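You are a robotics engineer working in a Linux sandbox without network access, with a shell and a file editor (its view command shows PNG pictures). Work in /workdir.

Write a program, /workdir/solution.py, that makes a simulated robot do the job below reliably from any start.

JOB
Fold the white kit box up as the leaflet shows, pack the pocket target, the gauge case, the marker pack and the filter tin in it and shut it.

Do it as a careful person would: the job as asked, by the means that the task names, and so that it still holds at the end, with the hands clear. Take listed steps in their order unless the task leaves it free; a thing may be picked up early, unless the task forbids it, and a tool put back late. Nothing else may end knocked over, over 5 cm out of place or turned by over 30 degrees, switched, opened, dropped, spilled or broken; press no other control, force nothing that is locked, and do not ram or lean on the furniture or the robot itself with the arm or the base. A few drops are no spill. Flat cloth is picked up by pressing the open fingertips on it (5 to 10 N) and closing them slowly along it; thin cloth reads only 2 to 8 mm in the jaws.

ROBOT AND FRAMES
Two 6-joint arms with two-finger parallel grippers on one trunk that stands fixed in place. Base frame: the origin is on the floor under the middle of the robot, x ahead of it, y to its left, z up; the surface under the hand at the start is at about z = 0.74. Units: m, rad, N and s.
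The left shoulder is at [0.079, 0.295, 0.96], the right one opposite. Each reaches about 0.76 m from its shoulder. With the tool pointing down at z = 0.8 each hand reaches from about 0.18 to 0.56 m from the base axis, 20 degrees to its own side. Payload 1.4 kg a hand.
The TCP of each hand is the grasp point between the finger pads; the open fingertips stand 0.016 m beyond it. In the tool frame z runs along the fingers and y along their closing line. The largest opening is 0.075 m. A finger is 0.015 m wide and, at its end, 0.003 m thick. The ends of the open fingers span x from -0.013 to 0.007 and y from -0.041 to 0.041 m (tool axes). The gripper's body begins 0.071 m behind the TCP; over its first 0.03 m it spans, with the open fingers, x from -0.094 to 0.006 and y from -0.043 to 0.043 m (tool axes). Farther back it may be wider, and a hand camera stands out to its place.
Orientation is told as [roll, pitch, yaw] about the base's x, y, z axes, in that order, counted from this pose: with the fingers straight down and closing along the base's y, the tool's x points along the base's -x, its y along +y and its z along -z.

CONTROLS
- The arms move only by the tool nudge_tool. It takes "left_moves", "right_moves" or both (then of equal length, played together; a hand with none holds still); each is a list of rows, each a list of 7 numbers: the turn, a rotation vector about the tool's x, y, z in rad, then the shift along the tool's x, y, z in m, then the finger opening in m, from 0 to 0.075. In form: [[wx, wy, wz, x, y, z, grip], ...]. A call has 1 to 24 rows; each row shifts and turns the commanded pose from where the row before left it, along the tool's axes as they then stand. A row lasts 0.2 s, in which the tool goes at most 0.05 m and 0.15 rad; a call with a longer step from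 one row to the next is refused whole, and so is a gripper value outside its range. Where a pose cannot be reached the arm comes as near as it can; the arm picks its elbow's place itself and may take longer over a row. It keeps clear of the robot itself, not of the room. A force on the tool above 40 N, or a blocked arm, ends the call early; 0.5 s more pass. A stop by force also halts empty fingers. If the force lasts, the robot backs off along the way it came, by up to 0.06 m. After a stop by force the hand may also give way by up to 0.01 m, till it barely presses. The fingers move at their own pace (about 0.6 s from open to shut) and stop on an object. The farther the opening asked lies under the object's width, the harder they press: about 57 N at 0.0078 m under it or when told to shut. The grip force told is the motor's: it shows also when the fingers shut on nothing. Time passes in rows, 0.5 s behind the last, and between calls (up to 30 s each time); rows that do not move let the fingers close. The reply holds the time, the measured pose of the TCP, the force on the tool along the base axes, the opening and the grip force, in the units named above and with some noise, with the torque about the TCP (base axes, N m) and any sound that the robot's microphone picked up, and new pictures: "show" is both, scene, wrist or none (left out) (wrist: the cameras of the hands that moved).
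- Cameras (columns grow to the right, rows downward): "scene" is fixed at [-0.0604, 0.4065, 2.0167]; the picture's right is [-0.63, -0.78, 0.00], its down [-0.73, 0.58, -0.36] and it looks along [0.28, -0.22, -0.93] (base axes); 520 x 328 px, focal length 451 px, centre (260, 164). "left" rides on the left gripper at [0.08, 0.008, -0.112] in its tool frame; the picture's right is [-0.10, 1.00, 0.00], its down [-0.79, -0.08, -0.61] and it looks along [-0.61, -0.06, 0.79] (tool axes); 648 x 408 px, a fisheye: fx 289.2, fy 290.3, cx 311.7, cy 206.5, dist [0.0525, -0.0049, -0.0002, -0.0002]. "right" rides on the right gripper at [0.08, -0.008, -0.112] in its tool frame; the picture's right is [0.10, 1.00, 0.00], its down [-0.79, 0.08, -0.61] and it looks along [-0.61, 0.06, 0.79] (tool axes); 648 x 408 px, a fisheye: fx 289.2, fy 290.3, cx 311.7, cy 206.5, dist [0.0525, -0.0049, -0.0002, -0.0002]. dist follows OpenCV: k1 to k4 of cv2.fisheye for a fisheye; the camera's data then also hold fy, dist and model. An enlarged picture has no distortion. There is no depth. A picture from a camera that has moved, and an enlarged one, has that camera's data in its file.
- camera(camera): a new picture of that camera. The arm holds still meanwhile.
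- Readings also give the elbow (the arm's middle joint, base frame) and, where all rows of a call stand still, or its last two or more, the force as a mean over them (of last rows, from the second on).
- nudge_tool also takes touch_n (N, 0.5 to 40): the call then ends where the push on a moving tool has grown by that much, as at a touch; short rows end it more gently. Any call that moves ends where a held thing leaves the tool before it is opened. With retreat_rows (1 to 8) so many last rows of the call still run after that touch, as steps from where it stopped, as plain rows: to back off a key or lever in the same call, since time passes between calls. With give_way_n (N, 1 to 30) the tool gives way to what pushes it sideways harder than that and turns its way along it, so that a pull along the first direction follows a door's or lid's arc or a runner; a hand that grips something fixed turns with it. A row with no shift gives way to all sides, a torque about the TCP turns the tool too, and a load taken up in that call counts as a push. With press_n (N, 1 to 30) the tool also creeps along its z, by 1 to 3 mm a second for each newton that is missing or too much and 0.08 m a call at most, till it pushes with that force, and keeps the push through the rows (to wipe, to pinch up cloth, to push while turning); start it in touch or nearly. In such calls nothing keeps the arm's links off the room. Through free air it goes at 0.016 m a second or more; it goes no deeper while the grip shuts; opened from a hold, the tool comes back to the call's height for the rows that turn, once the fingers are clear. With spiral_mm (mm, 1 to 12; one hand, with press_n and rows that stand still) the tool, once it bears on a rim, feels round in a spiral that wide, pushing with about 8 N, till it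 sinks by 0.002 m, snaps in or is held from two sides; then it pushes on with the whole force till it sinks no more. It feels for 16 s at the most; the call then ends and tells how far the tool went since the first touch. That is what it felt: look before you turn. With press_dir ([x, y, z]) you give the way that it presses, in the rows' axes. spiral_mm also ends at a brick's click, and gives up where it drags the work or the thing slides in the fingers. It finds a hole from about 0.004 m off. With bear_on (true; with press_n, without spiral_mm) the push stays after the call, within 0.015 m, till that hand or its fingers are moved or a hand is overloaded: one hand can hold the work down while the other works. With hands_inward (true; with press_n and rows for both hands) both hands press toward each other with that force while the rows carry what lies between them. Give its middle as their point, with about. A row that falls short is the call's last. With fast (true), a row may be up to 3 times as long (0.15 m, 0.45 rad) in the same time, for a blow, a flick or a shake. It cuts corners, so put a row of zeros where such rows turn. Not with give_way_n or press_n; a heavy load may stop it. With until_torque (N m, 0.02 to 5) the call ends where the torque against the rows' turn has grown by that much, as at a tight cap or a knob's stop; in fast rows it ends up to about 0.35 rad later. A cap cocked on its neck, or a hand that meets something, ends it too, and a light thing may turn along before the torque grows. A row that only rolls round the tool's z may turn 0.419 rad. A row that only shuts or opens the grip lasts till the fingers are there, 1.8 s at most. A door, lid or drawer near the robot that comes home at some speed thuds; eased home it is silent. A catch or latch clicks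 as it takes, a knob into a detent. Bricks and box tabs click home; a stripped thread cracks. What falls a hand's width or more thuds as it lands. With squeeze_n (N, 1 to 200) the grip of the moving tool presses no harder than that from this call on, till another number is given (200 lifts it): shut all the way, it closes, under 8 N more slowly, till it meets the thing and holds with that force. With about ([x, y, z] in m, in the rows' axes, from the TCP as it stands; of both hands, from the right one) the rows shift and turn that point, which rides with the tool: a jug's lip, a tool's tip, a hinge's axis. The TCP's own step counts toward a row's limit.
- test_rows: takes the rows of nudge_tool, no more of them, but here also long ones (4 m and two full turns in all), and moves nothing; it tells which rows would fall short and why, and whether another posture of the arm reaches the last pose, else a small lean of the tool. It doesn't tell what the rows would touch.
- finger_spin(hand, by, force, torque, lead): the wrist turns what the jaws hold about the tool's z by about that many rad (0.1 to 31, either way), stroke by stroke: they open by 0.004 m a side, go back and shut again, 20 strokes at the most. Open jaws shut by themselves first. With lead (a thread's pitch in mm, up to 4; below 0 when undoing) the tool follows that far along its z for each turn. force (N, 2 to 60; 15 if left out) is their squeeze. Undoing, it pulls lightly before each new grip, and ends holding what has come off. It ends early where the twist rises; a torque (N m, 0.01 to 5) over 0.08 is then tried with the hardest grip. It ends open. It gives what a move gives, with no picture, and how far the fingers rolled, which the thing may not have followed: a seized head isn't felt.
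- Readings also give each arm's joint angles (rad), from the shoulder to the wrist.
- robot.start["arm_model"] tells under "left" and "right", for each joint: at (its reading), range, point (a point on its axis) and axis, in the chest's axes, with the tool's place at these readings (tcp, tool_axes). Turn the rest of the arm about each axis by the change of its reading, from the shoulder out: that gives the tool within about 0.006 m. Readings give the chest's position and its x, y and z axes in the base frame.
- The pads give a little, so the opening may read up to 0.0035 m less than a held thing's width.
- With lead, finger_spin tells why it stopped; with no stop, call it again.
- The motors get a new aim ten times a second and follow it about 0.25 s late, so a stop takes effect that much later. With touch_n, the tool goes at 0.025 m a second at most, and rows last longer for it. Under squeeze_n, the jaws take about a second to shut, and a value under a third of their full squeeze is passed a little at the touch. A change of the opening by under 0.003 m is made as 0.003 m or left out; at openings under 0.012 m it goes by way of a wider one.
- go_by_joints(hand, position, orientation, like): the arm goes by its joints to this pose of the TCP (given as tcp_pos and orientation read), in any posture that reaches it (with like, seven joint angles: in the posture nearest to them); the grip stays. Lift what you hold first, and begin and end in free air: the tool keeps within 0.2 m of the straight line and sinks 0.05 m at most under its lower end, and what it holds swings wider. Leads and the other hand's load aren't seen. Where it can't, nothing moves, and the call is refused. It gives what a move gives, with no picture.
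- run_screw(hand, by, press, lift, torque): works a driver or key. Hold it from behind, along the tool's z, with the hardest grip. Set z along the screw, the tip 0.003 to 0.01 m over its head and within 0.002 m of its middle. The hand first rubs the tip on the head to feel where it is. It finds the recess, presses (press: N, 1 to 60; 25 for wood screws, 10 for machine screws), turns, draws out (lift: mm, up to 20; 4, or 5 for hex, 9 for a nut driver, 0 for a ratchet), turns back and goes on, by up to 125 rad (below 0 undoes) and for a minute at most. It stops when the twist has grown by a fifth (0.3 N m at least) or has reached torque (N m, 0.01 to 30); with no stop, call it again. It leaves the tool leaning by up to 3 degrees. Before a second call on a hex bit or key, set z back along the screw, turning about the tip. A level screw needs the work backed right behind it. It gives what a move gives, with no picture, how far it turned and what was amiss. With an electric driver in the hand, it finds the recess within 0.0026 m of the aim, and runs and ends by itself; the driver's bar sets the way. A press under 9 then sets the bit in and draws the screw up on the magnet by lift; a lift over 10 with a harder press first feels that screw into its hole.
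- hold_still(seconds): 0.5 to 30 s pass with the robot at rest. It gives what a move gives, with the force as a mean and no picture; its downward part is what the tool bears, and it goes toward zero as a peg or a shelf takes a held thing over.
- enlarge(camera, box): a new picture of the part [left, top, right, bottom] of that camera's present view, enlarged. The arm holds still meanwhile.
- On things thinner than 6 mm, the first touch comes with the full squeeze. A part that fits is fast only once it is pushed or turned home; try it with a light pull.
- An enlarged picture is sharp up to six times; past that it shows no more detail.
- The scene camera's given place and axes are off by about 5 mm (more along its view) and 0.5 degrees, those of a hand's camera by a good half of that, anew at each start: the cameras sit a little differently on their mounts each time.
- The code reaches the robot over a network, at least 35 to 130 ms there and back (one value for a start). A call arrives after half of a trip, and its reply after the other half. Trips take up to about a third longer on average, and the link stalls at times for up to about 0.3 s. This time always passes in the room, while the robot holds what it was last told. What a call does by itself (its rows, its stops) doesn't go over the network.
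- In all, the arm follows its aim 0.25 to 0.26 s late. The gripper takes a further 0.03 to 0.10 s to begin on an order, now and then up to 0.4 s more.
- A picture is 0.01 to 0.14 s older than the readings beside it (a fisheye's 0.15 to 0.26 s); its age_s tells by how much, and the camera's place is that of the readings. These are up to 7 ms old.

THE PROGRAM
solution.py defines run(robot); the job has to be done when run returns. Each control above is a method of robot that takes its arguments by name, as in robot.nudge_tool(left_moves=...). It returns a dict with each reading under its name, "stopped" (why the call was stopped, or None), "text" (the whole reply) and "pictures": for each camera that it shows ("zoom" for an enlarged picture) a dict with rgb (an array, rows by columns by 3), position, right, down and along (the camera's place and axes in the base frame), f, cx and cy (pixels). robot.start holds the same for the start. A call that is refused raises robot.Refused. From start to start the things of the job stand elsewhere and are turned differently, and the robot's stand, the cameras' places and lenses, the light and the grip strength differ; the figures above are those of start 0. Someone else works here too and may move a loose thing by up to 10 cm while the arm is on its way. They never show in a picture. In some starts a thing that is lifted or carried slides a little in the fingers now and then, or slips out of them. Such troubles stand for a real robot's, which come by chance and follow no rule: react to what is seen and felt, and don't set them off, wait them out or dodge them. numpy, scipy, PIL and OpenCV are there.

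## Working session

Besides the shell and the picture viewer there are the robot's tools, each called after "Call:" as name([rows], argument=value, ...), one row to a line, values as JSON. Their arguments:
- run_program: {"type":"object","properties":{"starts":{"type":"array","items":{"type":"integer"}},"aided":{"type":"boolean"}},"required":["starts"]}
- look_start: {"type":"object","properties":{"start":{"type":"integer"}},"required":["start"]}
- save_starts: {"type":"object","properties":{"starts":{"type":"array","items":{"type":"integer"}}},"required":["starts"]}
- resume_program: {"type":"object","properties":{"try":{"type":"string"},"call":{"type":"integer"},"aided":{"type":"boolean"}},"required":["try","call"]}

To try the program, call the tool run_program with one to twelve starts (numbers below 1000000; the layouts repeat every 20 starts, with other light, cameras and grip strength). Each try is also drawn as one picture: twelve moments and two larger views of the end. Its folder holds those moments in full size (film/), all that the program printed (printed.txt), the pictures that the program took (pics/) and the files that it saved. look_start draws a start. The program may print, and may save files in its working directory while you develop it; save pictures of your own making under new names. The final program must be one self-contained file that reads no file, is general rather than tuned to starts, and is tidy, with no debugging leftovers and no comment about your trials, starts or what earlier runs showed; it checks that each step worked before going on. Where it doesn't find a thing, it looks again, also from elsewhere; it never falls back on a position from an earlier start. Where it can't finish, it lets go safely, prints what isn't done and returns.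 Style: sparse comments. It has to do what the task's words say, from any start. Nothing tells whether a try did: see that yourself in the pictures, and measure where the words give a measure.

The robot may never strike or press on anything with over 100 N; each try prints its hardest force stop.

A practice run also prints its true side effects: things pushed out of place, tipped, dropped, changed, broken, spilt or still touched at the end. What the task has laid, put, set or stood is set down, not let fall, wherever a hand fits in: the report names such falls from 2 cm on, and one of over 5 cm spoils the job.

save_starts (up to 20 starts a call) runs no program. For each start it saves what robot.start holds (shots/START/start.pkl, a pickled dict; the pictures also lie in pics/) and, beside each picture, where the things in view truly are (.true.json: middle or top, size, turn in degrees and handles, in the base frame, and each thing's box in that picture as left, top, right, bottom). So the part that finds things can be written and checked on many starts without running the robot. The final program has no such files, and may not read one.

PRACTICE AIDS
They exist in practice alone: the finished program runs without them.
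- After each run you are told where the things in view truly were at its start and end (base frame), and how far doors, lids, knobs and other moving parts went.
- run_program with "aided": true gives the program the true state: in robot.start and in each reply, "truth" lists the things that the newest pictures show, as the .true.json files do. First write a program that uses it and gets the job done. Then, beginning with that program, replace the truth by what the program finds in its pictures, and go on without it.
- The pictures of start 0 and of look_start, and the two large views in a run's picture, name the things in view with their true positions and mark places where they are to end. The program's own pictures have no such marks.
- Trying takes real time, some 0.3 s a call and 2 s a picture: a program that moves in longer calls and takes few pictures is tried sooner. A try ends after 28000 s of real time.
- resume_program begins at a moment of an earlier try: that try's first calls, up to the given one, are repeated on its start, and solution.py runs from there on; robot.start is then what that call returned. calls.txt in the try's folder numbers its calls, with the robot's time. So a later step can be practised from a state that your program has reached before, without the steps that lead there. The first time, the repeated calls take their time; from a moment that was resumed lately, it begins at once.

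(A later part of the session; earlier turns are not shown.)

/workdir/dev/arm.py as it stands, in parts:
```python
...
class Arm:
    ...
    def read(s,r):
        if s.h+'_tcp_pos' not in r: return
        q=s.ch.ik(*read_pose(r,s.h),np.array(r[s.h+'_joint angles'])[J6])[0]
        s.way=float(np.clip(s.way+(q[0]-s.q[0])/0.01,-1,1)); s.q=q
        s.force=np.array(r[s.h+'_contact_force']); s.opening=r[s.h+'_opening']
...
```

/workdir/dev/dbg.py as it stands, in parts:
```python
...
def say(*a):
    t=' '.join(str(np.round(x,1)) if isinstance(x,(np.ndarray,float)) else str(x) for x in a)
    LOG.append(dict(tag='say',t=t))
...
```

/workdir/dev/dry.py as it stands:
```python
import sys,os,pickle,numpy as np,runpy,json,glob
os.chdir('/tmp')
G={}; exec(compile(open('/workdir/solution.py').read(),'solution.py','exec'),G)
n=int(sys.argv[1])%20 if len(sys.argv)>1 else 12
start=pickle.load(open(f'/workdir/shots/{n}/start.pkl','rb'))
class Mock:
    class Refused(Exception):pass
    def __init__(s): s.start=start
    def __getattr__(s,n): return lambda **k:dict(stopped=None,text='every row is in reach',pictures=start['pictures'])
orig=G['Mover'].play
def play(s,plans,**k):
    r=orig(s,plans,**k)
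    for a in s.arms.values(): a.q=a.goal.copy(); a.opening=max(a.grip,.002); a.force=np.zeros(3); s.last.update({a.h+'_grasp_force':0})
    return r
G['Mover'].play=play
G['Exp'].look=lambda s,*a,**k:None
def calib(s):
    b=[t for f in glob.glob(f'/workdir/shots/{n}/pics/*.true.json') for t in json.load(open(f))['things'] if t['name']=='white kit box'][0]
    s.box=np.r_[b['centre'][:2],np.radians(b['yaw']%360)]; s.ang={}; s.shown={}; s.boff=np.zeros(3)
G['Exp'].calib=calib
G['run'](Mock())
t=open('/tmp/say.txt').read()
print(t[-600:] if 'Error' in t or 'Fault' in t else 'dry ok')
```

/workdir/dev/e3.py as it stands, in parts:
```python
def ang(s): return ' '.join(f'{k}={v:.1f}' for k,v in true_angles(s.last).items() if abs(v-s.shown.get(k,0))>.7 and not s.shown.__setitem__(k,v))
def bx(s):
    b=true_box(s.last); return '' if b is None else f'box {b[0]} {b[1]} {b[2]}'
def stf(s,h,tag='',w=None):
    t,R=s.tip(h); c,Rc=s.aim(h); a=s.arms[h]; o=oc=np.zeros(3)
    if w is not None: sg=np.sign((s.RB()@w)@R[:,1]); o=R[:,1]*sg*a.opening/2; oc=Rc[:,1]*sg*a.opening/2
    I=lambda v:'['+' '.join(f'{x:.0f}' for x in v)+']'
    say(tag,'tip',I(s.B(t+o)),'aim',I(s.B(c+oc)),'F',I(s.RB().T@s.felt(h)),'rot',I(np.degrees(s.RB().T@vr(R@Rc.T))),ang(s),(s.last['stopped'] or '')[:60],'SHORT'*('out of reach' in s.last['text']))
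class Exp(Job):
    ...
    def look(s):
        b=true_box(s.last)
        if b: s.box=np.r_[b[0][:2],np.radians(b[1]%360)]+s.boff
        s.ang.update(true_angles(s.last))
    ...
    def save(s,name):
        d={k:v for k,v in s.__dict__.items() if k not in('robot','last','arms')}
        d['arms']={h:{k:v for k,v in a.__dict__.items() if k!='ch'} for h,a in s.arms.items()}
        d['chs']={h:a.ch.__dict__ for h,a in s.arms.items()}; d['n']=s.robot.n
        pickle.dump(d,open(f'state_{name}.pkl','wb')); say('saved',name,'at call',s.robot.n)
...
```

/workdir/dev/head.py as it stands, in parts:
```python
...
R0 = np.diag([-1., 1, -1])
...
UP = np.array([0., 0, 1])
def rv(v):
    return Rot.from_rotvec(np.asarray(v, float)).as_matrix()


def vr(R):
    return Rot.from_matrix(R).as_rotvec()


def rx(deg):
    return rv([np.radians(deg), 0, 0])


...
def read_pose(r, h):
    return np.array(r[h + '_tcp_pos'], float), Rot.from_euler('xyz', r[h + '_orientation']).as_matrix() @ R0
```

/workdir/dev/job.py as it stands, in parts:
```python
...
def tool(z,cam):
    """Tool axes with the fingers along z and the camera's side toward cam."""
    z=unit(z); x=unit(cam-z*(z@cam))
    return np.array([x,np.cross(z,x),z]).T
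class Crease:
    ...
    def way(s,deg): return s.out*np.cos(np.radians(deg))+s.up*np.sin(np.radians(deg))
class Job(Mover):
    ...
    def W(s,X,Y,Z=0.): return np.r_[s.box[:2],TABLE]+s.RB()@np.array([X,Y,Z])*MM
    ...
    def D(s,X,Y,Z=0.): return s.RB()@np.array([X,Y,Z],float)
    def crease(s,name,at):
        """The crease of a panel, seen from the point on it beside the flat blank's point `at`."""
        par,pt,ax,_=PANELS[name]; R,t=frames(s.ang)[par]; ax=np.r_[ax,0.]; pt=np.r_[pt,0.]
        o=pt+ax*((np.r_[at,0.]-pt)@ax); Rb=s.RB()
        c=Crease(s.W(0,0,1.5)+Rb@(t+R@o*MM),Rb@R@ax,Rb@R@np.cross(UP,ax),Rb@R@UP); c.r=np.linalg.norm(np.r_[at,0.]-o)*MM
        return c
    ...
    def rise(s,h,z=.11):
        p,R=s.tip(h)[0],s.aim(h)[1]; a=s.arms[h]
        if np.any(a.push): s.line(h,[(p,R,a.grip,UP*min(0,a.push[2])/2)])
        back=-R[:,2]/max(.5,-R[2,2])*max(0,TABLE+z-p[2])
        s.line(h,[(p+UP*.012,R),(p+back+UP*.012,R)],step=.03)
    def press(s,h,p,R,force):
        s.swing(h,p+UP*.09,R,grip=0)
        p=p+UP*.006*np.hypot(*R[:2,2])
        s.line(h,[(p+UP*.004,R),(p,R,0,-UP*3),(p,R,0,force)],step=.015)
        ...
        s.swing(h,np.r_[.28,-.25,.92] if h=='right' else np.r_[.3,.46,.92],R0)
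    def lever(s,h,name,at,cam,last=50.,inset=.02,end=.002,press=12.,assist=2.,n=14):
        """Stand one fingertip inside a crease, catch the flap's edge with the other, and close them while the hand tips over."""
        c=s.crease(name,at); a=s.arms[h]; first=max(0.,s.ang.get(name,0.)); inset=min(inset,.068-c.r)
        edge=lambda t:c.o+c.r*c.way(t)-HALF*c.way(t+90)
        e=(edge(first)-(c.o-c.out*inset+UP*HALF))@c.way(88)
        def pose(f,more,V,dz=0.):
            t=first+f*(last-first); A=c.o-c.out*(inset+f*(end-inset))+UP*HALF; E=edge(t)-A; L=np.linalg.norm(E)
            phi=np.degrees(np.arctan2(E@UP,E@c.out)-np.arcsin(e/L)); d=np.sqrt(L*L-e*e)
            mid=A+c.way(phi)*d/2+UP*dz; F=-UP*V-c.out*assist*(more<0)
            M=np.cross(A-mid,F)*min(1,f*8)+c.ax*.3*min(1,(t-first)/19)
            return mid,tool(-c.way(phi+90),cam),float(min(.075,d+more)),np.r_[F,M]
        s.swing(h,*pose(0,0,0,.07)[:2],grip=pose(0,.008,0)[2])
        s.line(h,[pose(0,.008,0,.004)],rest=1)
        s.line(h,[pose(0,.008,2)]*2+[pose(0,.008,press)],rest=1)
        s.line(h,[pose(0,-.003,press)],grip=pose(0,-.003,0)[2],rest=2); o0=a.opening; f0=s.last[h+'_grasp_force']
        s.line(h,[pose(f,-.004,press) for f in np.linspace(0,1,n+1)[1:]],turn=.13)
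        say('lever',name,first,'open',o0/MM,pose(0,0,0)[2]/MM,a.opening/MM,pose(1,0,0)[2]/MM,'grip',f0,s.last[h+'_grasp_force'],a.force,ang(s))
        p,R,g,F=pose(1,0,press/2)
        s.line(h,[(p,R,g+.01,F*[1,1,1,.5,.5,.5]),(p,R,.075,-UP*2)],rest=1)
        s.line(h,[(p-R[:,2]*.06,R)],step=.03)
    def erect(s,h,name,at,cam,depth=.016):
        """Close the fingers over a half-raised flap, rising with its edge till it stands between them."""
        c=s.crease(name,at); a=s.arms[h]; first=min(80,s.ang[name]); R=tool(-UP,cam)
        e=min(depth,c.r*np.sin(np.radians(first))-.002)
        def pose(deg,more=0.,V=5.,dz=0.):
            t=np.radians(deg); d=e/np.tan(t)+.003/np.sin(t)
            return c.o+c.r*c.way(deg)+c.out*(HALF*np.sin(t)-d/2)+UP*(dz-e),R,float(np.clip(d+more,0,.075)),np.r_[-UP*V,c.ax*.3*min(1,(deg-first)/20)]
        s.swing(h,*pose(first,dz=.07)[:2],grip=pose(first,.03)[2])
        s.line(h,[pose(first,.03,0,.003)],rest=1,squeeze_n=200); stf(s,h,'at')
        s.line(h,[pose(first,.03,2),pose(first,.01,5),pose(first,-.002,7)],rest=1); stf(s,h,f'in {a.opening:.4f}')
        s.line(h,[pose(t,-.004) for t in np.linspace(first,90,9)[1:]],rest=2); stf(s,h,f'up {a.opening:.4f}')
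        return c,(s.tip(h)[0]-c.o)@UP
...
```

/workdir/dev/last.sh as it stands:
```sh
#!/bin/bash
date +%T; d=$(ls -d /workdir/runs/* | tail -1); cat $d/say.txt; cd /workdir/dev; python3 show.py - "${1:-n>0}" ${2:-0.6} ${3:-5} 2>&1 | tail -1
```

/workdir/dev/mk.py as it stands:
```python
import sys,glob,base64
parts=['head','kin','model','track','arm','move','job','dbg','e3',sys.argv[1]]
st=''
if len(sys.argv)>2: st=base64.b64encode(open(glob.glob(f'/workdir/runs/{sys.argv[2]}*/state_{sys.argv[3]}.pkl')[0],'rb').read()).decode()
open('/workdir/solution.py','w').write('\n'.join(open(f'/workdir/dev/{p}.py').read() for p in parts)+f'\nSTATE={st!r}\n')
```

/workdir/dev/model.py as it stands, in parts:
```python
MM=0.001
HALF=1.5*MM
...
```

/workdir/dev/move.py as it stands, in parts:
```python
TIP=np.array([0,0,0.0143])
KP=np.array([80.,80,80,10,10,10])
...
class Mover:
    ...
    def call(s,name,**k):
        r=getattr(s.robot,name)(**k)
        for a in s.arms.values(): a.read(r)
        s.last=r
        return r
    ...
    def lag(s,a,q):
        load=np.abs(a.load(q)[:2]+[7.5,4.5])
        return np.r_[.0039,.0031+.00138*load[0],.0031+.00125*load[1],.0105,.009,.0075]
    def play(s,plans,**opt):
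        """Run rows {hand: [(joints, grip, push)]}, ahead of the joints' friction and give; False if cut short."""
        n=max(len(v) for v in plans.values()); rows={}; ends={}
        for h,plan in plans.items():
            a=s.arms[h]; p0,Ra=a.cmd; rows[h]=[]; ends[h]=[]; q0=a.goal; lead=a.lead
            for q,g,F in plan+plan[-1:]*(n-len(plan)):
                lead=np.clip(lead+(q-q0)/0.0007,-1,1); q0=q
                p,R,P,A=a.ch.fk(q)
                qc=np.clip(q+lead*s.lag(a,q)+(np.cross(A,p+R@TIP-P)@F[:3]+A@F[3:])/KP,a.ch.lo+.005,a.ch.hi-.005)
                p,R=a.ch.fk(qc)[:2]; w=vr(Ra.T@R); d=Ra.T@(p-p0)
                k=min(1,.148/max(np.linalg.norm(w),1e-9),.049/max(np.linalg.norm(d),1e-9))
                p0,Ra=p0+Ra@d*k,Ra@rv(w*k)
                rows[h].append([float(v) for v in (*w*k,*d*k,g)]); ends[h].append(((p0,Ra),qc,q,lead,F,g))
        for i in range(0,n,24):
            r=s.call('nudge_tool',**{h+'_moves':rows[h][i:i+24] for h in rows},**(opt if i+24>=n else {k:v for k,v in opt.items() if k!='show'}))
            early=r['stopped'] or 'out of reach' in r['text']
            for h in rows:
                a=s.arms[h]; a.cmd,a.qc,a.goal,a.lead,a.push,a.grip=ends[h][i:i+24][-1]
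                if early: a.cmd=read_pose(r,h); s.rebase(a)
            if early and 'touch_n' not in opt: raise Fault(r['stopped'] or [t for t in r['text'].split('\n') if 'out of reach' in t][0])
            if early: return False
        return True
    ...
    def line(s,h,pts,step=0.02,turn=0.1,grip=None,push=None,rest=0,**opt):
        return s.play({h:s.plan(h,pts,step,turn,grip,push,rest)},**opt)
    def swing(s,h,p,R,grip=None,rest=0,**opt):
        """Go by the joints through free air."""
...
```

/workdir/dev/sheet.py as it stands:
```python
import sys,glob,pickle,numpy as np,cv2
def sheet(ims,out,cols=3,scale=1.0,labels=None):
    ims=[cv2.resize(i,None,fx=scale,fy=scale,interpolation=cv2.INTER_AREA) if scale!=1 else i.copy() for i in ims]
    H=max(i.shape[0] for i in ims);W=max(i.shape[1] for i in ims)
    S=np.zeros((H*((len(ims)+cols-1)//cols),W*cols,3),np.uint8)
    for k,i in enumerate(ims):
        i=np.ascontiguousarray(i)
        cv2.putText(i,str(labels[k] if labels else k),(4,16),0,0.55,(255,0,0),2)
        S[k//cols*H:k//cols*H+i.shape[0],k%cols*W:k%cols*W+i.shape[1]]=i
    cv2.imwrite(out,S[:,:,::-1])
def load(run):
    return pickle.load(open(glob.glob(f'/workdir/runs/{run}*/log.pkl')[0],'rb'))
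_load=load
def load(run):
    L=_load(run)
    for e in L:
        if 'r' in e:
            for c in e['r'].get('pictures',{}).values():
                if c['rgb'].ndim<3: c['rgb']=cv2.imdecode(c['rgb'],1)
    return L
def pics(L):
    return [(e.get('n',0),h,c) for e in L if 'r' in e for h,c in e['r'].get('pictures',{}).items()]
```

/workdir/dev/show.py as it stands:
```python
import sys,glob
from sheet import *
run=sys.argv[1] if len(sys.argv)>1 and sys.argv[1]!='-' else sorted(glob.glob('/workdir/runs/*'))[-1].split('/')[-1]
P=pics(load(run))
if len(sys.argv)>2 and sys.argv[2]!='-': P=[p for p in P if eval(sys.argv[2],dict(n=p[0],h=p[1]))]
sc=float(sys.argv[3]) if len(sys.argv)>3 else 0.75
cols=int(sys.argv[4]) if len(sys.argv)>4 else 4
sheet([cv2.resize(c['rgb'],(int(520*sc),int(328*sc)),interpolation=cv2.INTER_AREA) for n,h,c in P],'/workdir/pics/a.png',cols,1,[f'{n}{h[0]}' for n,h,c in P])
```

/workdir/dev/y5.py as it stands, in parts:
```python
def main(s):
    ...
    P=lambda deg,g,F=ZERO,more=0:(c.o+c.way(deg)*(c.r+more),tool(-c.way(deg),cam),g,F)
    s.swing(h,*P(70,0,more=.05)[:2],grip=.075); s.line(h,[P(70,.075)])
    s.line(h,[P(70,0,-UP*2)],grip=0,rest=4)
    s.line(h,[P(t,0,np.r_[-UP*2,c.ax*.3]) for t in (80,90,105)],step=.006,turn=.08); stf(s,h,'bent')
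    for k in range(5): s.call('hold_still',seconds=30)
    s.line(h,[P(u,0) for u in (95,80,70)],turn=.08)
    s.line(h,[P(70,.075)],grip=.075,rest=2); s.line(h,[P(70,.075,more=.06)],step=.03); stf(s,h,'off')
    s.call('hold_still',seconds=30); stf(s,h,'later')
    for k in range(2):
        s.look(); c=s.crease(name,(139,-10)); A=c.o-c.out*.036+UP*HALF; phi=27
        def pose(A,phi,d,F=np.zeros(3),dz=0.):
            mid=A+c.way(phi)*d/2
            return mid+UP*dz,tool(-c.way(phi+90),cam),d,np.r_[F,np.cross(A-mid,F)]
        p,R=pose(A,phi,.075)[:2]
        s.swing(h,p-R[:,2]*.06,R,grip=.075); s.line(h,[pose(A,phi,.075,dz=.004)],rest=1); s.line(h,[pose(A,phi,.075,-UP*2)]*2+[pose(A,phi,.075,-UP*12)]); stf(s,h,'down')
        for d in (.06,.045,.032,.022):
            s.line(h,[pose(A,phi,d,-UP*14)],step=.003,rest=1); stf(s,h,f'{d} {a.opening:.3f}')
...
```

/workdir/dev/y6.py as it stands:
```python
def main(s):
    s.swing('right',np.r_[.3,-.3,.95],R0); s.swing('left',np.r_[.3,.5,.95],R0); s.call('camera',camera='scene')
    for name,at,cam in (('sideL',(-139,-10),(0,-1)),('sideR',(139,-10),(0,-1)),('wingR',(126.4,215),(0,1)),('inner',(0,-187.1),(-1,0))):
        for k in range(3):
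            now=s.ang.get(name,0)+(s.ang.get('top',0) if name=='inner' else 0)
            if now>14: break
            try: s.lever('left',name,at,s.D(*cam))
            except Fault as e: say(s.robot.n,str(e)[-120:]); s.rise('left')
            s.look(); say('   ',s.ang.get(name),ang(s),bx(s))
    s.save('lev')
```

```bash
cd /workdir/dev && python3 - <<'E'
s=open('job.py').read()
i=s.index('    def lever('); j=s.index('    def erect(')
new='''    def lever(s,h,name,at,cam,last=42.,inset=.02,end=.002,press=12.,assist=3.,n=12,parts=1):
        """Stand one fingertip inside a crease, catch the flap's edge with the other, and close them while the hand tips over."""
        c=s.crease(name,at); a=s.arms[h]; first=max(0.,s.ang.get(name,0.)); inset=min(inset,.069-c.r)
        edge=lambda t:c.o+c.r*c.way(t)-HALF*c.way(t+90)
        e=(edge(first)-(c.o-c.out*inset+UP*HALF))@c.way(88)
        def pose(f,more,V,dz=0.,load=0.):
            t=first+f*(last-first); A=c.o-c.out*(inset+f*(end-inset))+UP*HALF; E=edge(t)-A; L=np.linalg.norm(E)
            phi=np.degrees(np.arctan2(E@UP,E@c.out)-np.arcsin(e/L)); d=np.sqrt(L*L-e*e)
            mid=A+c.way(phi)*(d+max(0,more))/2+UP*dz; F=-UP*V-c.out*assist*(more<=0)
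            M=np.cross(A-mid,F)*min(1,load+f*8)+c.ax*.3*min(1,(t-first)/19)
            return mid,tool(-c.way(phi+90),cam),float(np.clip(d+more,0,.075)),np.r_[F,M]
        s.swing(h,*pose(0,.006,0,.07)[:2],grip=pose(0,.006,0)[2])
        s.line(h,[pose(0,.006,0,.004)],rest=1,squeeze_n=12)
        s.line(h,[pose(0,.006,2)]*2+[pose(0,.006,press)],rest=1)
        p,R,g,F=pose(0,0,press,load=.4); s.line(h,[(p,R,0.,F)],grip=0,rest=5); o0=a.opening; f0=s.last[h+'_grasp_force']
        inset+=float(np.clip(o0+.001-g,-.012,.004)); a.grip=pose(0,-.004,0)[2]
        for fs in np.array_split(np.linspace(0,1,n+1)[1:],parts):
            s.line(h,[pose(f,-.004,press,load=.4) for f in fs],turn=.13,squeeze_n=200)
            say('lever',name,first,'open',o0/MM,g/MM,a.opening/MM,pose(fs[-1],0,0)[2]/MM,'grip',f0,s.last[h+'_grasp_force'],a.force,ang(s))
        p,R,g,F=pose(1,0,press/2)
        s.line(h,[(p,R,min(.075,g+.01),F*[1,1,1,.5,.5,.5]),(p,R,.075,-UP*2)],rest=1)
        s.line(h,[(p-R[:,2]*.02+UP*.01,R),(p+UP*.07,tool(-UP,cam))],step=.03)
'''
open('job.py','w').write(s[:i]+new+s[j:])
s=open('y6.py').read()
s=s.replace("s.D(*cam))","s.D(*cam),last=32 if name[-1]=='R' else 45,parts=4 if k else 1)").replace("range(3)","range(2)")
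open('y6.py','w').write(s)
E
python3 mk.py y6 && python3 dry.py 13 && python3 mk.py y6 026 cal
```

```text
dry ok
```

Call:
resume_program(try="026_start13", call=16, aided=true)

```text
start 13: the program ran to its end; ended at 113 s after 41 calls; force stops 0; side effects: none; picture: runs/034_start13/film.png
truly, at the start (base frame, m): white kit box middle [0.402, 0.173, 0.741], turned 176.0 degrees; pocket target middle [0.343, -0.234, 0.752], turned -90.0 degrees; white kit box inside top [0.402, 0.171, 0.743], turned 176.0 degrees; gauge case middle [0.343, -0.31, 0.754], turned -90.0 degrees; marker pack middle [0.447, -0.234, 0.753], turned -90.0 degrees; filter tin middle [0.447, -0.31, 0.753], turned -90.0 degrees; kit goods tray middle [0.395, -0.272, 0.746], turned -90.0 degrees; white kit box lid flap middle [0.377, -0.144, 0.741], turned to 0.0 degrees (shut 90.0, open 0.0); white kit box right back ear middle [0.278, 0.072, 0.741], turned to 0.0 degrees (shut 90.0, open 0.0); white kit box right lid wing middle [0.28, -0.038, 0.741], turned to 0.0 degrees (shut 90.0, open 0.0); white kit box right side middle [0.287, 0.182, 0.741], turned to 0.0 degrees (shut 90.0, open 0.0); white kit box back wall middle [0.393, 0.062, 0.741], turned to -0.0 degrees (shut 90.0, open 0.0); white kit box lid middle [0.385, -0.043, 0.741], turned to 0.0 degrees (shut 90.0, open 0.0); white kit box left lid wing middle [0.49, -0.054, 0.741], turned to 0.0 degrees (shut 90.0, open 0.0); white kit box right front ear middle [0.296, 0.294, 0.741], turned to -0.0 degrees (shut 90.0, open 0.0); white kit box left back ear middle [0.509, 0.054, 0.741], turned to 0.0 degrees (shut 90.0, open 0.0)
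truly, at the end (base frame, m): white kit box middle [0.399, 0.171, 0.741], turned 176.0 degrees; pocket target middle [0.343, -0.234, 0.752], turned -90.0 degrees; white kit box inside top [0.399, 0.169, 0.743], turned 176.0 degrees; gauge case middle [0.343, -0.31, 0.754], turned -90.0 degrees; marker pack middle [0.447, -0.234, 0.753], turned -90.0 degrees; filter tin middle [0.447, -0.31, 0.753], turned -90.0 degrees; white kit box right side middle [0.284, 0.179, 0.742], turned to 0.5 degrees (shut 90.0, open 0.0); white kit box right front ear middle [0.293, 0.292, 0.742], turned to 0.2 degrees (shut 90.0, open 0.0); white kit box right back ear middle [0.276, 0.069, 0.742], turned to 0.2 degrees (shut 90.0, open 0.0); white kit box front wall middle [0.408, 0.281, 0.742], turned to 0.4 degrees (shut 90.0, open 0.0); white kit box wall top middle [0.41, 0.309, 0.742], turned to 0.0 degrees (shut 90.0, open 0.0); white kit box back wall middle [0.391, 0.06, 0.742], turned to 0.1 degrees (shut 90.0, open 0.0); kit goods tray middle [0.395, -0.272, 0.746], turned -90.0 degrees; white kit box inner wall middle [0.412, 0.335, 0.742], turned to -0.0 degrees (shut 90.0, open 0.0); white kit box lid flap middle [0.376, -0.146, 0.742], turned to 0.0 degrees (shut 90.0, open 0.0); white kit box left side middle [0.515, 0.162, 0.742], turned to 0.1 degrees (shut 90.0, open 0.0)
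truly, parts that move: white kit box lid flap turns from 90 (shut) to 0 (open) degrees: 0 at the start, 0 to 0 on the way, 0 at the end; white kit box right back ear turns from 90 (shut) to 0 (open) degrees: 0 at the start, 0 to 0.2 on the way, 0.2 at the end; white kit box right lid wing turns from 90 (shut) to 0 (open) degrees: 0 at the start, 0 to 0 on the way, 0 at the end; white kit box right side turns from 90 (shut) to 0 (open) degrees: 0 at the start, 0 to 7.6 on the way, 0.5 at the end; white kit box back wall turns from 90 (shut) to 0 (open) degrees: -0 at the start, -0 to 0.2 on the way, 0.1 at the end; white kit box lid turns from 90 (shut) to 0 (open) degrees: 0 at the start, 0 to 0 on the way, 0 at the end; white kit box left lid wing turns from 90 (shut) to 0 (open) degrees: 0 at the start, 0 to 0 on the way, 0 at the end; white kit box right front ear turns from 90 (shut) to 0 (open) degrees: -0 at the start, -0 to 0.2 on the way, 0.2 at the end
```

```bash
cd /workdir/dev && ./last.sh
```

```text
01:52:04
lever sideL 0.0 open 69.2 67.6 45.0 48.0 grip 8.6 0.1 [-7.4 -2.9 23. ] 
    0.2  box [0.4, 0.172, 0.741] 176.0 0
lever sideL 0.2 open 64.7 67.6 58.2 61.3 grip 8.9 5.6 [ 5.4 -1.8 11.2] sideL=9.9
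lever sideL 0.2 open 64.7 67.6 54.1 56.6 grip 8.9 0.0 [ 2.8 -0.9 10.7] sideL=0.0
lever sideL 0.2 open 64.7 67.6 47.3 52.0 grip 8.9 0.0 [ 2.  -2.4 12.8] 
lever sideL 0.2 open 64.7 67.6 43.4 48.0 grip 8.9 0.1 [-5.3 -1.8 19.8] 
    0.1  box [0.396, 0.172, 0.741] 176.0 0
lever sideR 0.0 open 65.8 67.6 43.7 48.5 grip 10.1 0.1 [-2.9  0.4 12.6] 
    0.6  box [0.397, 0.171, 0.741] 176.0 0
lever sideR 0.6 open 66.3 67.6 60.3 62.6 grip 8.5 6.9 [-6.2  0.5  9.5] sideR=7.6
lever sideR 0.6 open 66.3 67.6 54.9 57.8 grip 8.5 0.1 [-3.6  1.3 11.8] sideR=0.5
lever sideR 0.6 open 66.3 67.6 50.2 53.0 grip 8.5 0.2 [-3.7  1.1 12.4] 
lever sideR 0.6 open 66.3 67.6 43.2 48.6 grip 8.5 0.0 [-2.2  0.6 12.1] 
    0.5  box [0.399, 0.171, 0.741] 176.0 0
53 the left hand cannot reach [ 0.283 -0.037  0.812] (0.079)
    0.0  box [0.399, 0.171, 0.741] 176.0 0
54 the left hand cannot reach [ 0.283 -0.037  0.812] (0.079)
    0.0  box [0.399, 0.171, 0.741] 176.0 0
55 the left hand cannot reach [0.412 0.326 0.812] (0.186)
    -0.0  box [0.399, 0.171, 0.741] 176.0 0
56 the left hand cannot reach [0.412 0.326 0.812] (0.186)
    -0.0  box [0.399, 0.171, 0.741] 176.0 0
saved lev at call 57
```

```bash
cd /workdir/dev && cat > y6.py <<'E'
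def main(s):
    s.swing('right',np.r_[.3,-.3,.95],R0); s.swing('left',np.r_[.3,.5,.95],R0); s.call('camera',camera='scene')
    h='left'
    for tilt in (0,20):
        p=s.W(0,-20,3); R=tool(-UP*np.cos(np.radians(tilt))+s.D(0,-1)*np.sin(np.radians(tilt)),s.D(-1,0) if 0 else s.D(0,-1))
        R=rx(tilt)@R0
        s.press(h,p,R,-UP*10)
        for P in (0,3,5,7,9,11):
            s.line(h,[(p,R,0,-UP*10+np.r_[0,-P,0])],rest=1); stf(s,h,f't{tilt} P{P} {bx(s)[4:18]}')
        s.rise(h); s.look()
    for name,at,cam in (('sideL',(-139,-10),(0,-1)),('sideR',(139,-10),(0,-1))):
        for k in range(2):
            now=s.ang.get(name,0)
            if now>14: break
            try: s.lever('left',name,at,s.D(*cam),last=32 if name[-1]=='R' else 45,parts=4 if k else 1,inset=.012,press=14,assist=9)
            except Fault as e: say(s.robot.n,str(e)[-120:]); s.rise('left')
            s.look(); say('   ',s.ang.get(name),ang(s),bx(s))
    s.save('lev')
E
python3 mk.py y6 && python3 dry.py 13 && python3 mk.py y6 026 cal
```

```text
dry ok
```

Call:
resume_program(try="026_start13", call=16, aided=true)

```text
start 13: the program ran to its end; ended at 134 s after 55 calls; force stops 0; side effects: none; picture: runs/035_start13/film.png
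truly, at the start (base frame, m): white kit box middle [0.402, 0.173, 0.741], turned 176.0 degrees; pocket target middle [0.343, -0.234, 0.752], turned -90.0 degrees; white kit box inside top [0.402, 0.171, 0.743], turned 176.0 degrees; gauge case middle [0.343, -0.31, 0.754], turned -90.0 degrees; marker pack middle [0.447, -0.234, 0.753], turned -90.0 degrees; filter tin middle [0.447, -0.31, 0.753], turned -90.0 degrees; kit goods tray middle [0.395, -0.272, 0.746], turned -90.0 degrees; white kit box lid flap middle [0.377, -0.144, 0.741], turned to 0.0 degrees (shut 90.0, open 0.0); white kit box right back ear middle [0.278, 0.072, 0.741], turned to 0.0 degrees (shut 90.0, open 0.0); white kit box right lid wing middle [0.28, -0.038, 0.741], turned to 0.0 degrees (shut 90.0, open 0.0); white kit box right side middle [0.287, 0.182, 0.741], turned to 0.0 degrees (shut 90.0, open 0.0); white kit box back wall middle [0.393, 0.062, 0.741], turned to -0.0 degrees (shut 90.0, open 0.0); white kit box lid middle [0.385, -0.043, 0.741], turned to 0.0 degrees (shut 90.0, open 0.0); white kit box left lid wing middle [0.49, -0.054, 0.741], turned to 0.0 degrees (shut 90.0, open 0.0); white kit box right front ear middle [0.296, 0.294, 0.741], turned to -0.0 degrees (shut 90.0, open 0.0); white kit box left back ear middle [0.509, 0.054, 0.741], turned to 0.0 degrees (shut 90.0, open 0.0)
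truly, at the end (base frame, m): white kit box middle [0.401, 0.167, 0.741], turned 176.0 degrees; pocket target middle [0.343, -0.234, 0.752], turned -90.0 degrees; white kit box inside top [0.4, 0.165, 0.743], turned 176.0 degrees; gauge case middle [0.343, -0.31, 0.754], turned -90.0 degrees; marker pack middle [0.447, -0.234, 0.753], turned -90.0 degrees; filter tin middle [0.447, -0.31, 0.753], turned -90.0 degrees; white kit box right side middle [0.285, 0.176, 0.742], turned to 0.6 degrees (shut 90.0, open 0.0); white kit box right front ear middle [0.294, 0.288, 0.742], turned to 0.3 degrees (shut 90.0, open 0.0); white kit box right back ear middle [0.277, 0.066, 0.742], turned to 0.3 degrees (shut 90.0, open 0.0); white kit box front wall middle [0.409, 0.277, 0.742], turned to 0.2 degrees (shut 90.0, open 0.0); white kit box back wall middle [0.392, 0.056, 0.742], turned to 0.1 degrees (shut 90.0, open 0.0); white kit box wall top middle [0.411, 0.304, 0.742], turned to -0.1 degrees (shut 90.0, open 0.0); white kit box inner wall middle [0.413, 0.331, 0.742], turned to -0.0 degrees (shut 90.0, open 0.0); kit goods tray middle [0.395, -0.272, 0.746], turned -90.0 degrees; white kit box right lid wing middle [0.278, -0.044, 0.742], turned to 0.0 degrees (shut 90.0, open 0.0); white kit box left side middle [0.516, 0.158, 0.742], turned to 0.3 degrees (shut 90.0, open 0.0)
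truly, parts that move: white kit box lid flap turns from 90 (shut) to 0 (open) degrees: 0 at the start, 0 to 0 on the way, 0 at the end; white kit box right back ear turns from 90 (shut) to 0 (open) degrees: 0 at the start, 0 to 0.3 on the way, 0.3 at the end; white kit box right lid wing turns from 90 (shut) to 0 (open) degrees: 0 at the start, 0 to 0 on the way, 0 at the end; white kit box right side turns from 90 (shut) to 0 (open) degrees: 0 at the start, 0 to 7 on the way, 0.6 at the end; white kit box back wall turns from 90 (shut) to 0 (open) degrees: -0 at the start, -0 to 0.2 on the way, 0.1 at the end; white kit box lid turns from 90 (shut) to 0 (open) degrees: 0 at the start, 0 to 0 on the way, -0 at the end; white kit box left lid wing turns from 90 (shut) to 0 (open) degrees: 0 at the start, 0 to 0 on the way, 0 at the end; white kit box right front ear turns from 90 (shut) to 0 (open) degrees: -0 at the start, -0 to 0.3 on the way, 0.3 at the end
```

```bash
cd /workdir/dev && ./last.sh
```

```text
01:54:25
t0 P0 [0.402, 0.173, tip [1 -20 3] aim [0 -20 3] F [-0 -0 -9] rot [0 -0 0]   
t0 P3 [0.402, 0.173, tip [1 -18 3] aim [0 -20 3] F [-0 2 -9] rot [1 -0 -0]   
t0 P5 [0.402, 0.173, tip [2 -17 3] aim [0 -20 3] F [-1 4 -8] rot [1 -0 -0]   
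t0 P7 [0.402, 0.173, tip [2 -16 3] aim [0 -20 3] F [-1 6 -8] rot [1 -0 -0]   
t0 P9 [0.402, 0.173, tip [2 -15 3] aim [0 -20 3] F [-1 8 -8] rot [1 -0 -0]   
t0 P11 [0.402, 0.171, tip [1 -9 3] aim [0 -20 3] F [-1 9 -9] rot [2 -0 0]   
t20 P0 [0.402, 0.17,  tip [-0 -19 3] aim [0 -20 3] F [0 -0 -10] rot [0 0 0]   
t20 P3 [0.402, 0.17,  tip [-0 -17 2] aim [0 -20 3] F [-0 2 -10] rot [1 0 0]   
t20 P5 [0.402, 0.17,  tip [-0 -16 2] aim [0 -20 3] F [-0 4 -11] rot [1 0 0]   
t20 P7 [0.402, 0.17,  tip [-0 -16 2] aim [0 -20 3] F [-1 6 -10] rot [1 0 0]   
t20 P9 [0.402, 0.17,  tip [-0 -15 2] aim [0 -20 3] F [-1 8 -10] rot [1 0 0]   
t20 P11 [0.402, 0.17,  tip [0 -14 2] aim [0 -20 3] F [-1 10 -11] rot [1 0 0]   
lever sideL 0.1 open 61.9 59.6 43.9 48.0 grip 8.5 0.0 [-1.6 -2.9 23.3] 
    0.4  box [0.393, 0.17, 0.741] 176.0 0
lever sideL 0.4 open 59.3 59.6 52.5 57.3 grip 7.6 0.1 [ 8.3 -1.  12.7] 
lever sideL 0.4 open 59.3 59.6 48.4 54.0 grip 7.6 0.1 [ 8.6 -1.3 13.8] 
53 topped in row 3 (left hand): the arm was blocked (hand on something outside); the commanded pose is now the measured one
    0.3  box [0.385, 0.17, 0.741] 176.0 0
resync left [-9.8  3.5  2.7] [0.2 3.1 0.1]
lever sideR 0.1 open 59.0 59.6 43.9 48.5 grip 15.5 0.1 [-9.7  0.9 16.5] 
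    0.1  box [0.396, 0.168, 0.741] 176.0 0
lever sideR 0.1 open 59.0 59.6 55.4 57.2 grip 14.3 7.0 [-10.3   2.   13.5] sideR=7.0
lever sideR 0.1 open 59.0 59.6 50.2 54.2 grip 14.3 0.0 [-10.9   0.3  15.3] sideR=0.6
lever sideR 0.1 open 59.0 59.6 46.3 51.3 grip 14.3 0.0 [-10.3   1.5  14.2] 
lever sideR 0.1 open 59.0 59.6 46.0 48.5 grip 14.3 0.1 [-9.9  1.7 15.1] 
    0.6  box [0.401, 0.167, 0.741] 176.0 0
saved lev at call 71
```

```bash
cd /workdir/dev && python3 - <<'E'
s=open('job.py').read()
i=s.index('    def lever('); j=s.index('    def erect(')
new='''    def lever(s,h,name,at,cam,last=38.,inset=.004,slide=0.,squeeze=10.,press=14.,assist=9.,n=7,parts=1):
        """Stand one fingertip inside a crease, push the other against the flap's edge and tip the hand over."""
        c=s.crease(name,at); a=s.arms[h]; first=max(0.,s.ang.get(name,0.)); inset=min(inset,.069-c.r)
        edge=lambda t:c.o+c.r*c.way(t)-HALF*c.way(t+90)
        low=-np.degrees(2*HALF/(c.r+inset)); e=(edge(first)-(c.o-c.out*inset+UP*HALF))@c.way(90+low)
        def pose(f,more,V,P=0.,dz=0.):
            t=first+f*(last-first); A=c.o-c.out*(inset-f*slide)+UP*HALF; E=edge(t)-A; L=np.linalg.norm(E)
            phi=np.degrees(np.arctan2(E@UP,E@c.out)-np.arcsin(e/L)); d=np.sqrt(L*L-e*e)
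            mid=A+c.way(phi)*(d+max(0,more))/2+UP*dz; F=-UP*V-c.out*P
            M=np.cross(A-mid,F)*min(1,f*8)+c.ax*.3*min(1,(t-first)/19)
            return mid,tool(-c.way(phi+90),cam),float(np.clip(d+more,0,.075)),np.r_[F,M]
        s.swing(h,*pose(0,0,0,dz=.07)[:2],grip=pose(0,.006,0)[2])
        s.line(h,[pose(0,.006,0,dz=.004)],rest=1,squeeze_n=squeeze)
        s.line(h,[pose(0,.006,2)]*2+[pose(0,.006,press*.6)],rest=1)
        p,R,g,F=pose(0,0,press,assist); s.line(h,[(p,R,0.,F)],grip=0,rest=4); o0=a.opening; f0=s.last[h+'_grasp_force']
        if slide: inset+=float(np.clip(o0+.001-g,-.012,.004)); a.grip=pose(0,-.002,0)[2]
        for fs in np.array_split(np.linspace(0,1,n+1)[1:],parts):
            s.line(h,[pose(f,-.003 if slide else -1,press,assist) for f in fs],turn=.13,**({'squeeze_n':200} if slide else {}))
            say('lever',name,first,'open',o0/MM,g/MM,a.opening/MM,pose(fs[-1],0,0)[2]/MM,'grip',f0,s.last[h+'_grasp_force'],a.force,ang(s))
        p,R,g,F=pose(1,0,press/2)
        s.line(h,[(p,R,a.grip,F),(p,R,.075,-UP*2)],rest=1,squeeze_n=200)
        s.line(h,[(p-R[:,2]*.02+UP*.01,R),(p+UP*.07,tool(-UP,cam))],step=.03)
'''
open('job.py','w').write(s[:i]+new+s[j:])
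E
cat > y6.py <<'E'
def main(s):
    s.swing('right',np.r_[.3,-.3,.95],R0); s.swing('left',np.r_[.3,.5,.95],R0); s.call('camera',camera='scene')
    for name,at,cam in (('sideL',(-139,-10),(0,-1)),('sideR',(139,-10),(0,-1)),('inner',(0,-187.1),(1,0)),('wingR',(126.4,200),(0,-1))):
        for k in range(3):
            now=s.ang.get(name,0)
            if now>14: break
            try: s.lever('left',name,at,s.D(*cam),last=32 if name[-1]=='R' else 40,parts=3 if k else 1,**(dict(inset=.015,slide=.009,last2=0) if 0 else {}))
            except Fault as e: say(s.robot.n,str(e)[-120:]); s.rise('left')
            s.look(); say('   ',s.ang.get(name),ang(s),bx(s))
    s.save('lev')
E
python3 mk.py y6 && python3 dry.py 13 && python3 mk.py y6 026 cal
```

```text
dry ok
```

Call:
resume_program(try="026_start13", call=16, aided=true)

```text
start 13: the program ran to its end; ended at 79 s after 17 calls; force stops 0; side effects: none; picture: runs/036_start13/film.png
truly, at the start (base frame, m): white kit box middle [0.402, 0.173, 0.741], turned 176.0 degrees; pocket target middle [0.343, -0.234, 0.752], turned -90.0 degrees; white kit box inside top [0.402, 0.171, 0.743], turned 176.0 degrees; gauge case middle [0.343, -0.31, 0.754], turned -90.0 degrees; marker pack middle [0.447, -0.234, 0.753], turned -90.0 degrees; filter tin middle [0.447, -0.31, 0.753], turned -90.0 degrees; kit goods tray middle [0.395, -0.272, 0.746], turned -90.0 degrees; white kit box lid flap middle [0.377, -0.144, 0.741], turned to 0.0 degrees (shut 90.0, open 0.0); white kit box right back ear middle [0.278, 0.072, 0.741], turned to 0.0 degrees (shut 90.0, open 0.0); white kit box right lid wing middle [0.28, -0.038, 0.741], turned to 0.0 degrees (shut 90.0, open 0.0); white kit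 box right side middle [0.287, 0.182, 0.741], turned to 0.0 degrees (shut 90.0, open 0.0); white kit box back wall middle [0.393, 0.062, 0.741], turned to -0.0 degrees (shut 90.0, open 0.0); white kit box lid middle [0.385, -0.043, 0.741], turned to 0.0 degrees (shut 90.0, open 0.0); white kit box left lid wing middle [0.49, -0.054, 0.741], turned to 0.0 degrees (shut 90.0, open 0.0); white kit box right front ear middle [0.296, 0.294, 0.741], turned to -0.0 degrees (shut 90.0, open 0.0); white kit box left back ear middle [0.509, 0.054, 0.741], turned to 0.0 degrees (shut 90.0, open 0.0)
truly, at the end (base frame, m): white kit box middle [0.396, 0.174, 0.741], turned 175.0 degrees; pocket target middle [0.343, -0.234, 0.752], turned -90.0 degrees; white kit box inside top [0.396, 0.172, 0.743], turned 175.0 degrees; gauge case middle [0.343, -0.31, 0.754], turned -90.0 degrees; marker pack middle [0.447, -0.234, 0.753], turned -90.0 degrees; filter tin middle [0.447, -0.31, 0.753], turned -90.0 degrees; white kit box left side middle [0.511, 0.164, 0.748], turned to 15.1 degrees (shut 90.0, open 0.0); white kit box left front ear middle [0.519, 0.276, 0.748], turned to 0.1 degrees (shut 90.0, open 0.0); white kit box left back ear middle [0.502, 0.055, 0.748], turned to 0.1 degrees (shut 90.0, open 0.0); white kit box front wall middle [0.405, 0.284, 0.742], turned to 0.2 degrees (shut 90.0, open 0.0); white kit box back wall middle [0.387, 0.063, 0.742], turned to 0.0 degrees (shut 90.0, open 0.0); white kit box wall top middle [0.407, 0.311, 0.742], turned to -0.0 degrees (shut 90.0, open 0.0); white kit box inner wall middle [0.409, 0.338, 0.742], turned to -0.0 degrees (shut 90.0, open 0.0); white kit box right side middle [0.281, 0.183, 0.742], turned to 0.0 degrees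 (shut 90.0, open 0.0); white kit box left lid wing middle [0.484, -0.054, 0.742], turned to 0.1 degrees (shut 90.0, open 0.0); white kit box right front ear middle [0.29, 0.295, 0.742], turned to 0.6 degrees (shut 90.0, open 0.0)
truly, parts that move: white kit box lid flap turns from 90 (shut) to 0 (open) degrees: 0 at the start, 0 to 0 on the way, 0 at the end; white kit box right back ear turns from 90 (shut) to 0 (open) degrees: 0 at the start, 0 to 0 on the way, 0 at the end; white kit box right lid wing turns from 90 (shut) to 0 (open) degrees: 0 at the start, 0 to 0 on the way, 0 at the end; white kit box right side turns from 90 (shut) to 0 (open) degrees: 0 at the start, 0 to 0 on the way, 0 at the end; white kit box back wall turns from 90 (shut) to 0 (open) degrees: -0 at the start, -0 to 0.1 on the way, 0 at the end; white kit box lid turns from 90 (shut) to 0 (open) degrees: 0 at the start, 0 to 0 on the way, 0 at the end; white kit box left lid wing turns from 90 (shut) to 0 (open) degrees: 0 at the start, 0 to 0.1 on the way, 0.1 at the end; white kit box right front ear turns from 90 (shut) to 0 (open) degrees: -0 at the start, -0 to 0.8 on the way, 0.6 at the end
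```

```bash
cd /workdir/dev && ./last.sh
```

```text
01:55:56
24 topped in row 7 (left hand): the arm was blocked (hand on something outside); the commanded pose is now the measured one
    12.3 sideL=12.3 fearR=0.8 box [0.396, 0.173, 0.741] 176.0 0
resync left [-11.3   3.8 -11.5] [0.7 3.9 0.1]
lever sideL 12.3 open 45.5 50.2 45.2 49.7 grip 9.0 7.3 [11.1 -2.4 12.8] sideL=23.9
lever sideL 12.3 open 45.5 50.2 45.0 49.3 grip 9.0 6.3 [ 8.  -2.1 14.3] sideL=31.2
32 topped in row 2 (left hand): the arm was blocked (hand on something outside); the commanded pose is now the measured one
est)},**opt)
           ~~~~~~^^^^^^^^^^^^^^^^^^^^^^^^^^^^^^^^^^^^^^^^^^^^^^^^^^
  File "solution.py", line 323, in play
    if early and 'touch_n' not in opt: raise Fault(r['stopped'] or [t for t in r['text'].split('\n') if 'out of reach' in t][0])
                                       ^^^^^^^^^^^^^^^^^^^^^^^^^^^^^^^^^^^^^^^^^^^^^^^^^^^^^^^^^^^^^^^^^^^^^^^^^^^^^^^^^^^^^^^^^
<run_path>.Fault: stopped in row 1 (left hand): the held thing left the tool; the commanded pose is now the measured one
```

```bash
cd /workdir/dev && cat t8.py lib.py; cat > t9.py <<'E'
from lib import *
import sys
L=load(sys.argv[1]); h=sys.argv[2]; want=eval(sys.argv[3])
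prev=None; cmd=None
for e in L:
    if 'r' not in e: continue
    r=e['r']
    if cmd is None: cmd=read_pose(r,h)
    rows=e.get('k',{}).get(h+'_moves')
    p,R=cmd; tr=[]
    for w in rows or []:
        p,R=p+R@np.array(w[3:6]),R@rv(w[:3]); tr.append((p,R))
    pm,Rm=read_pose(r,h)
    if e.get('n') in want: print(e['n'],[(round(np.linalg.norm(p-pm),3),round(np.linalg.norm(vr(R@Rm.T)),2)) for p,R in tr],r['stopped'])
    cmd=(pm,Rm) if r.get('stopped') else (p,R)
E
./py t9.py 036_start13 left "(23,24,30,31,32)" | sed 's/np.float64//g'
```

```text
from lib import *
import sys
L=load(sys.argv[1]); h=sys.argv[2]; prev=None
for e in L:
    if 'r' not in e: continue
    r=e['r']
    if e.get('n') in eval(sys.argv[3]):
        p,R=read_pose(prev,h); rows=e['k'].get(h+'_moves',[]); 
        print(e['n'],'F0',prev[h+'_contact_force'],'->',r[h+'_contact_force'],'dt',round(r['time_s']-prev['time_s'],1),'q',r[h+'_joint angles'],'open',r[h+'_opening'],(r['stopped'] or '')[:50])
        print('    moved',(read_pose(r,h)[0]-p)*1e3,np.degrees(vr(read_pose(r,h)[1]@R.T)))
        c=np.zeros(3);Q=R
        for w in rows: c=c+Q@w[3:6];Q=Q@rv(w[:3])
        print('    rows',len(rows),c*1e3,np.degrees(vr(Q@R.T)))
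    if h+'_tcp_pos' in r: prev=r
from sheet import *
for f in ('head','kin','model','track','arm'): exec(open(f'/workdir/dev/{f}.py').read())
np.set_printoptions(suppress=True,linewidth=200,precision=2)Traceback (most recent call last):
  File "/workdir/dev/t9.py", line 13, in <module>
    pm,Rm=read_pose(r,h)
          ~~~~~~~~~^^^^^
  File "<string>", line 33, in read_pose
KeyError: 'left_tcp_pos'
```

```bash
cd /workdir/dev && sed -i "s/    r=e\['r'\]$/    r=e['r']\n    if h+'_tcp_pos' not in r: continue/" t9.py && ./py t9.py 036_start13 left "(23,24,30,31,32)" | sed 's/np.float64//g; s/[()]//g' | cut -c1-330
```

```text
23 [0.044, 0.13, 0.069, 0.24, 0.094, 0.34, 0.094, 0.34, 0.094, 0.34, 0.094, 0.34, 0.094, 0.34] None
24 [0.079, 0.85, 0.087, 0.79, 0.096, 0.72, 0.106, 0.65, 0.116, 0.58, 0.124, 0.51, 0.131, 0.43] stopped in row 7 left hand: the arm was blocked hand on something outside; the commanded pose is now the measured one
30 [0.067, 0.36, 0.074, 0.31, 0.08, 0.27] None
31 [0.085, 0.34, 0.091, 0.29] None
32 [0.11, 0.42, 0.116, 0.37] stopped in row 2 left hand: the arm was blocked hand on something outside; the commanded pose is now the measured one
```

```bash
cd /workdir/dev && python3 - <<'E'
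s=open('move.py').read()
s=s.replace('''                qc=np.clip(q+lead*s.lag(a,q)+(np.cross(A,p+R@TIP-P)@F[:3]+A@F[3:])/KP,a.ch.lo+.005,a.ch.hi-.005)
''','''                give=(np.cross(A,p+R@TIP-P)@F[:3]+A@F[3:])/KP
                give*=min(1,.1/max(np.linalg.norm(give@np.cross(A,p-P)),1e-9))
                qc=np.clip(q+lead*s.lag(a,q)+give,a.ch.lo+.005,a.ch.hi-.005)
''')
open('move.py','w').write(s)
s=open('job.py').read()
s=s.replace("press=14.,assist=9.","press=12.,assist=9.").replace("pose(f,-.003 if slide else -1,press,assist)","pose(f,-.003 if slide else -1,press,assist*(1-.35*f))")
s=s.replace("""        if np.any(a.push): s.line(h,[(p,R,a.grip,UP*min(0,a.push[2])/2)])
""","""        if a.grip<a.opening-.002: s.line(h,[(p,R,.075,a.push/2)],grip=.075,rest=2)
        if np.any(a.push): s.line(h,[(p,R,a.grip,UP*min(0,a.push[2])/2)])
""")
open('job.py','w').write(s)
E
python3 mk.py y6 && python3 dry.py 13 && python3 mk.py y6 026 cal
```

```text
dry ok
```

Call:
resume_program(try="026_start13", call=16, aided=true)

```text
start 13: the program ran to its end; ended at 151 s after 66 calls; force stops 0; side effects: none; picture: runs/037_start13/film.png
truly, at the start (base frame, m): white kit box middle [0.402, 0.173, 0.741], turned 176.0 degrees; pocket target middle [0.343, -0.234, 0.752], turned -90.0 degrees; white kit box inside top [0.402, 0.171, 0.743], turned 176.0 degrees; gauge case middle [0.343, -0.31, 0.754], turned -90.0 degrees; marker pack middle [0.447, -0.234, 0.753], turned -90.0 degrees; filter tin middle [0.447, -0.31, 0.753], turned -90.0 degrees; kit goods tray middle [0.395, -0.272, 0.746], turned -90.0 degrees; white kit box lid flap middle [0.377, -0.144, 0.741], turned to 0.0 degrees (shut 90.0, open 0.0); white kit box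 right back ear middle [0.278, 0.072, 0.741], turned to 0.0 degrees (shut 90.0, open 0.0); white kit box right lid wing middle [0.28, -0.038, 0.741], turned to 0.0 degrees (shut 90.0, open 0.0); white kit box right side middle [0.287, 0.182, 0.741], turned to 0.0 degrees (shut 90.0, open 0.0); white kit box back wall middle [0.393, 0.062, 0.741], turned to -0.0 degrees (shut 90.0, open 0.0); white kit box lid middle [0.385, -0.043, 0.741], turned to 0.0 degrees (shut 90.0, open 0.0); white kit box left lid wing middle [0.49, -0.054, 0.741], turned to 0.0 degrees (shut 90.0, open 0.0); white kit box right front ear middle [0.296, 0.294, 0.741], turned to -0.0 degrees (shut 90.0, open 0.0); white kit box left back ear middle [0.509, 0.054, 0.741], turned to 0.0 degrees (shut 90.0, open 0.0)
truly, at the end (base frame, m): white kit box middle [0.328, 0.144, 0.742], turned 178.0 degrees; pocket target middle [0.343, -0.236, 0.752], turned -90.0 degrees; white kit box inside top [0.328, 0.142, 0.743], turned 178.0 degrees; gauge case middle [0.343, -0.311, 0.754], turned -90.0 degrees; marker pack middle [0.447, -0.236, 0.753], turned -90.0 degrees; filter tin middle [0.447, -0.312, 0.753], turned -90.0 degrees; white kit box right lid wing middle [0.214, -0.071, 0.742], turned to 0.1 degrees (shut 90.0, open 0.0); white kit box right back ear middle [0.208, 0.038, 0.742], turned to 0.2 degrees (shut 90.0, open 0.0); white kit box lid middle [0.32, -0.072, 0.741], turned to 0.1 degrees (shut 90.0, open 0.0); white kit box back wall middle [0.324, 0.033, 0.742], turned to 0.1 degrees (shut 90.0, open 0.0); white kit box lid flap middle [0.316, -0.173, 0.741], turned to -0.0 degrees (shut 90.0, open 0.0); white kit box right side middle [0.212, 0.148, 0.742], turned to 0.1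 degrees (shut 90.0, open 0.0); kit goods tray middle [0.395, -0.276, 0.746], turned -90.0 degrees; white kit box left lid wing middle [0.425, -0.079, 0.742], turned to 0.2 degrees (shut 90.0, open 0.0); white kit box left back ear middle [0.439, 0.03, 0.743], turned to 0.3 degrees (shut 90.0, open 0.0); white kit box left side middle [0.444, 0.14, 0.743], turned to 3.2 degrees (shut 90.0, open 0.0)
truly, parts that move: white kit box lid flap turns from 90 (shut) to 0 (open) degrees: 0 at the start, 0 to 0 on the way, -0 at the end; white kit box right back ear turns from 90 (shut) to 0 (open) degrees: 0 at the start, 0 to 0.2 on the way, 0.2 at the end; white kit box right lid wing turns from 90 (shut) to 0 (open) degrees: 0 at the start, 0 to 0.1 on the way, 0.1 at the end; white kit box right side turns from 90 (shut) to 0 (open) degrees: 0 at the start, 0 to 0.1 on the way, 0.1 at the end; white kit box back wall turns from 90 (shut) to 0 (open) degrees: -0 at the start, -0.1 to 0.1 on the way, 0.1 at the end; white kit box lid turns from 90 (shut) to 0 (open) degrees: 0 at the start, 0 to 0.1 on the way, 0.1 at the end; white kit box left lid wing turns from 90 (shut) to 0 (open) degrees: 0 at the start, 0 to 0.2 on the way, 0.2 at the end; white kit box right front ear turns from 90 (shut) to 0 (open) degrees: -0 at the start, -0 to 0.1 on the way, 0.1 at the end
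```

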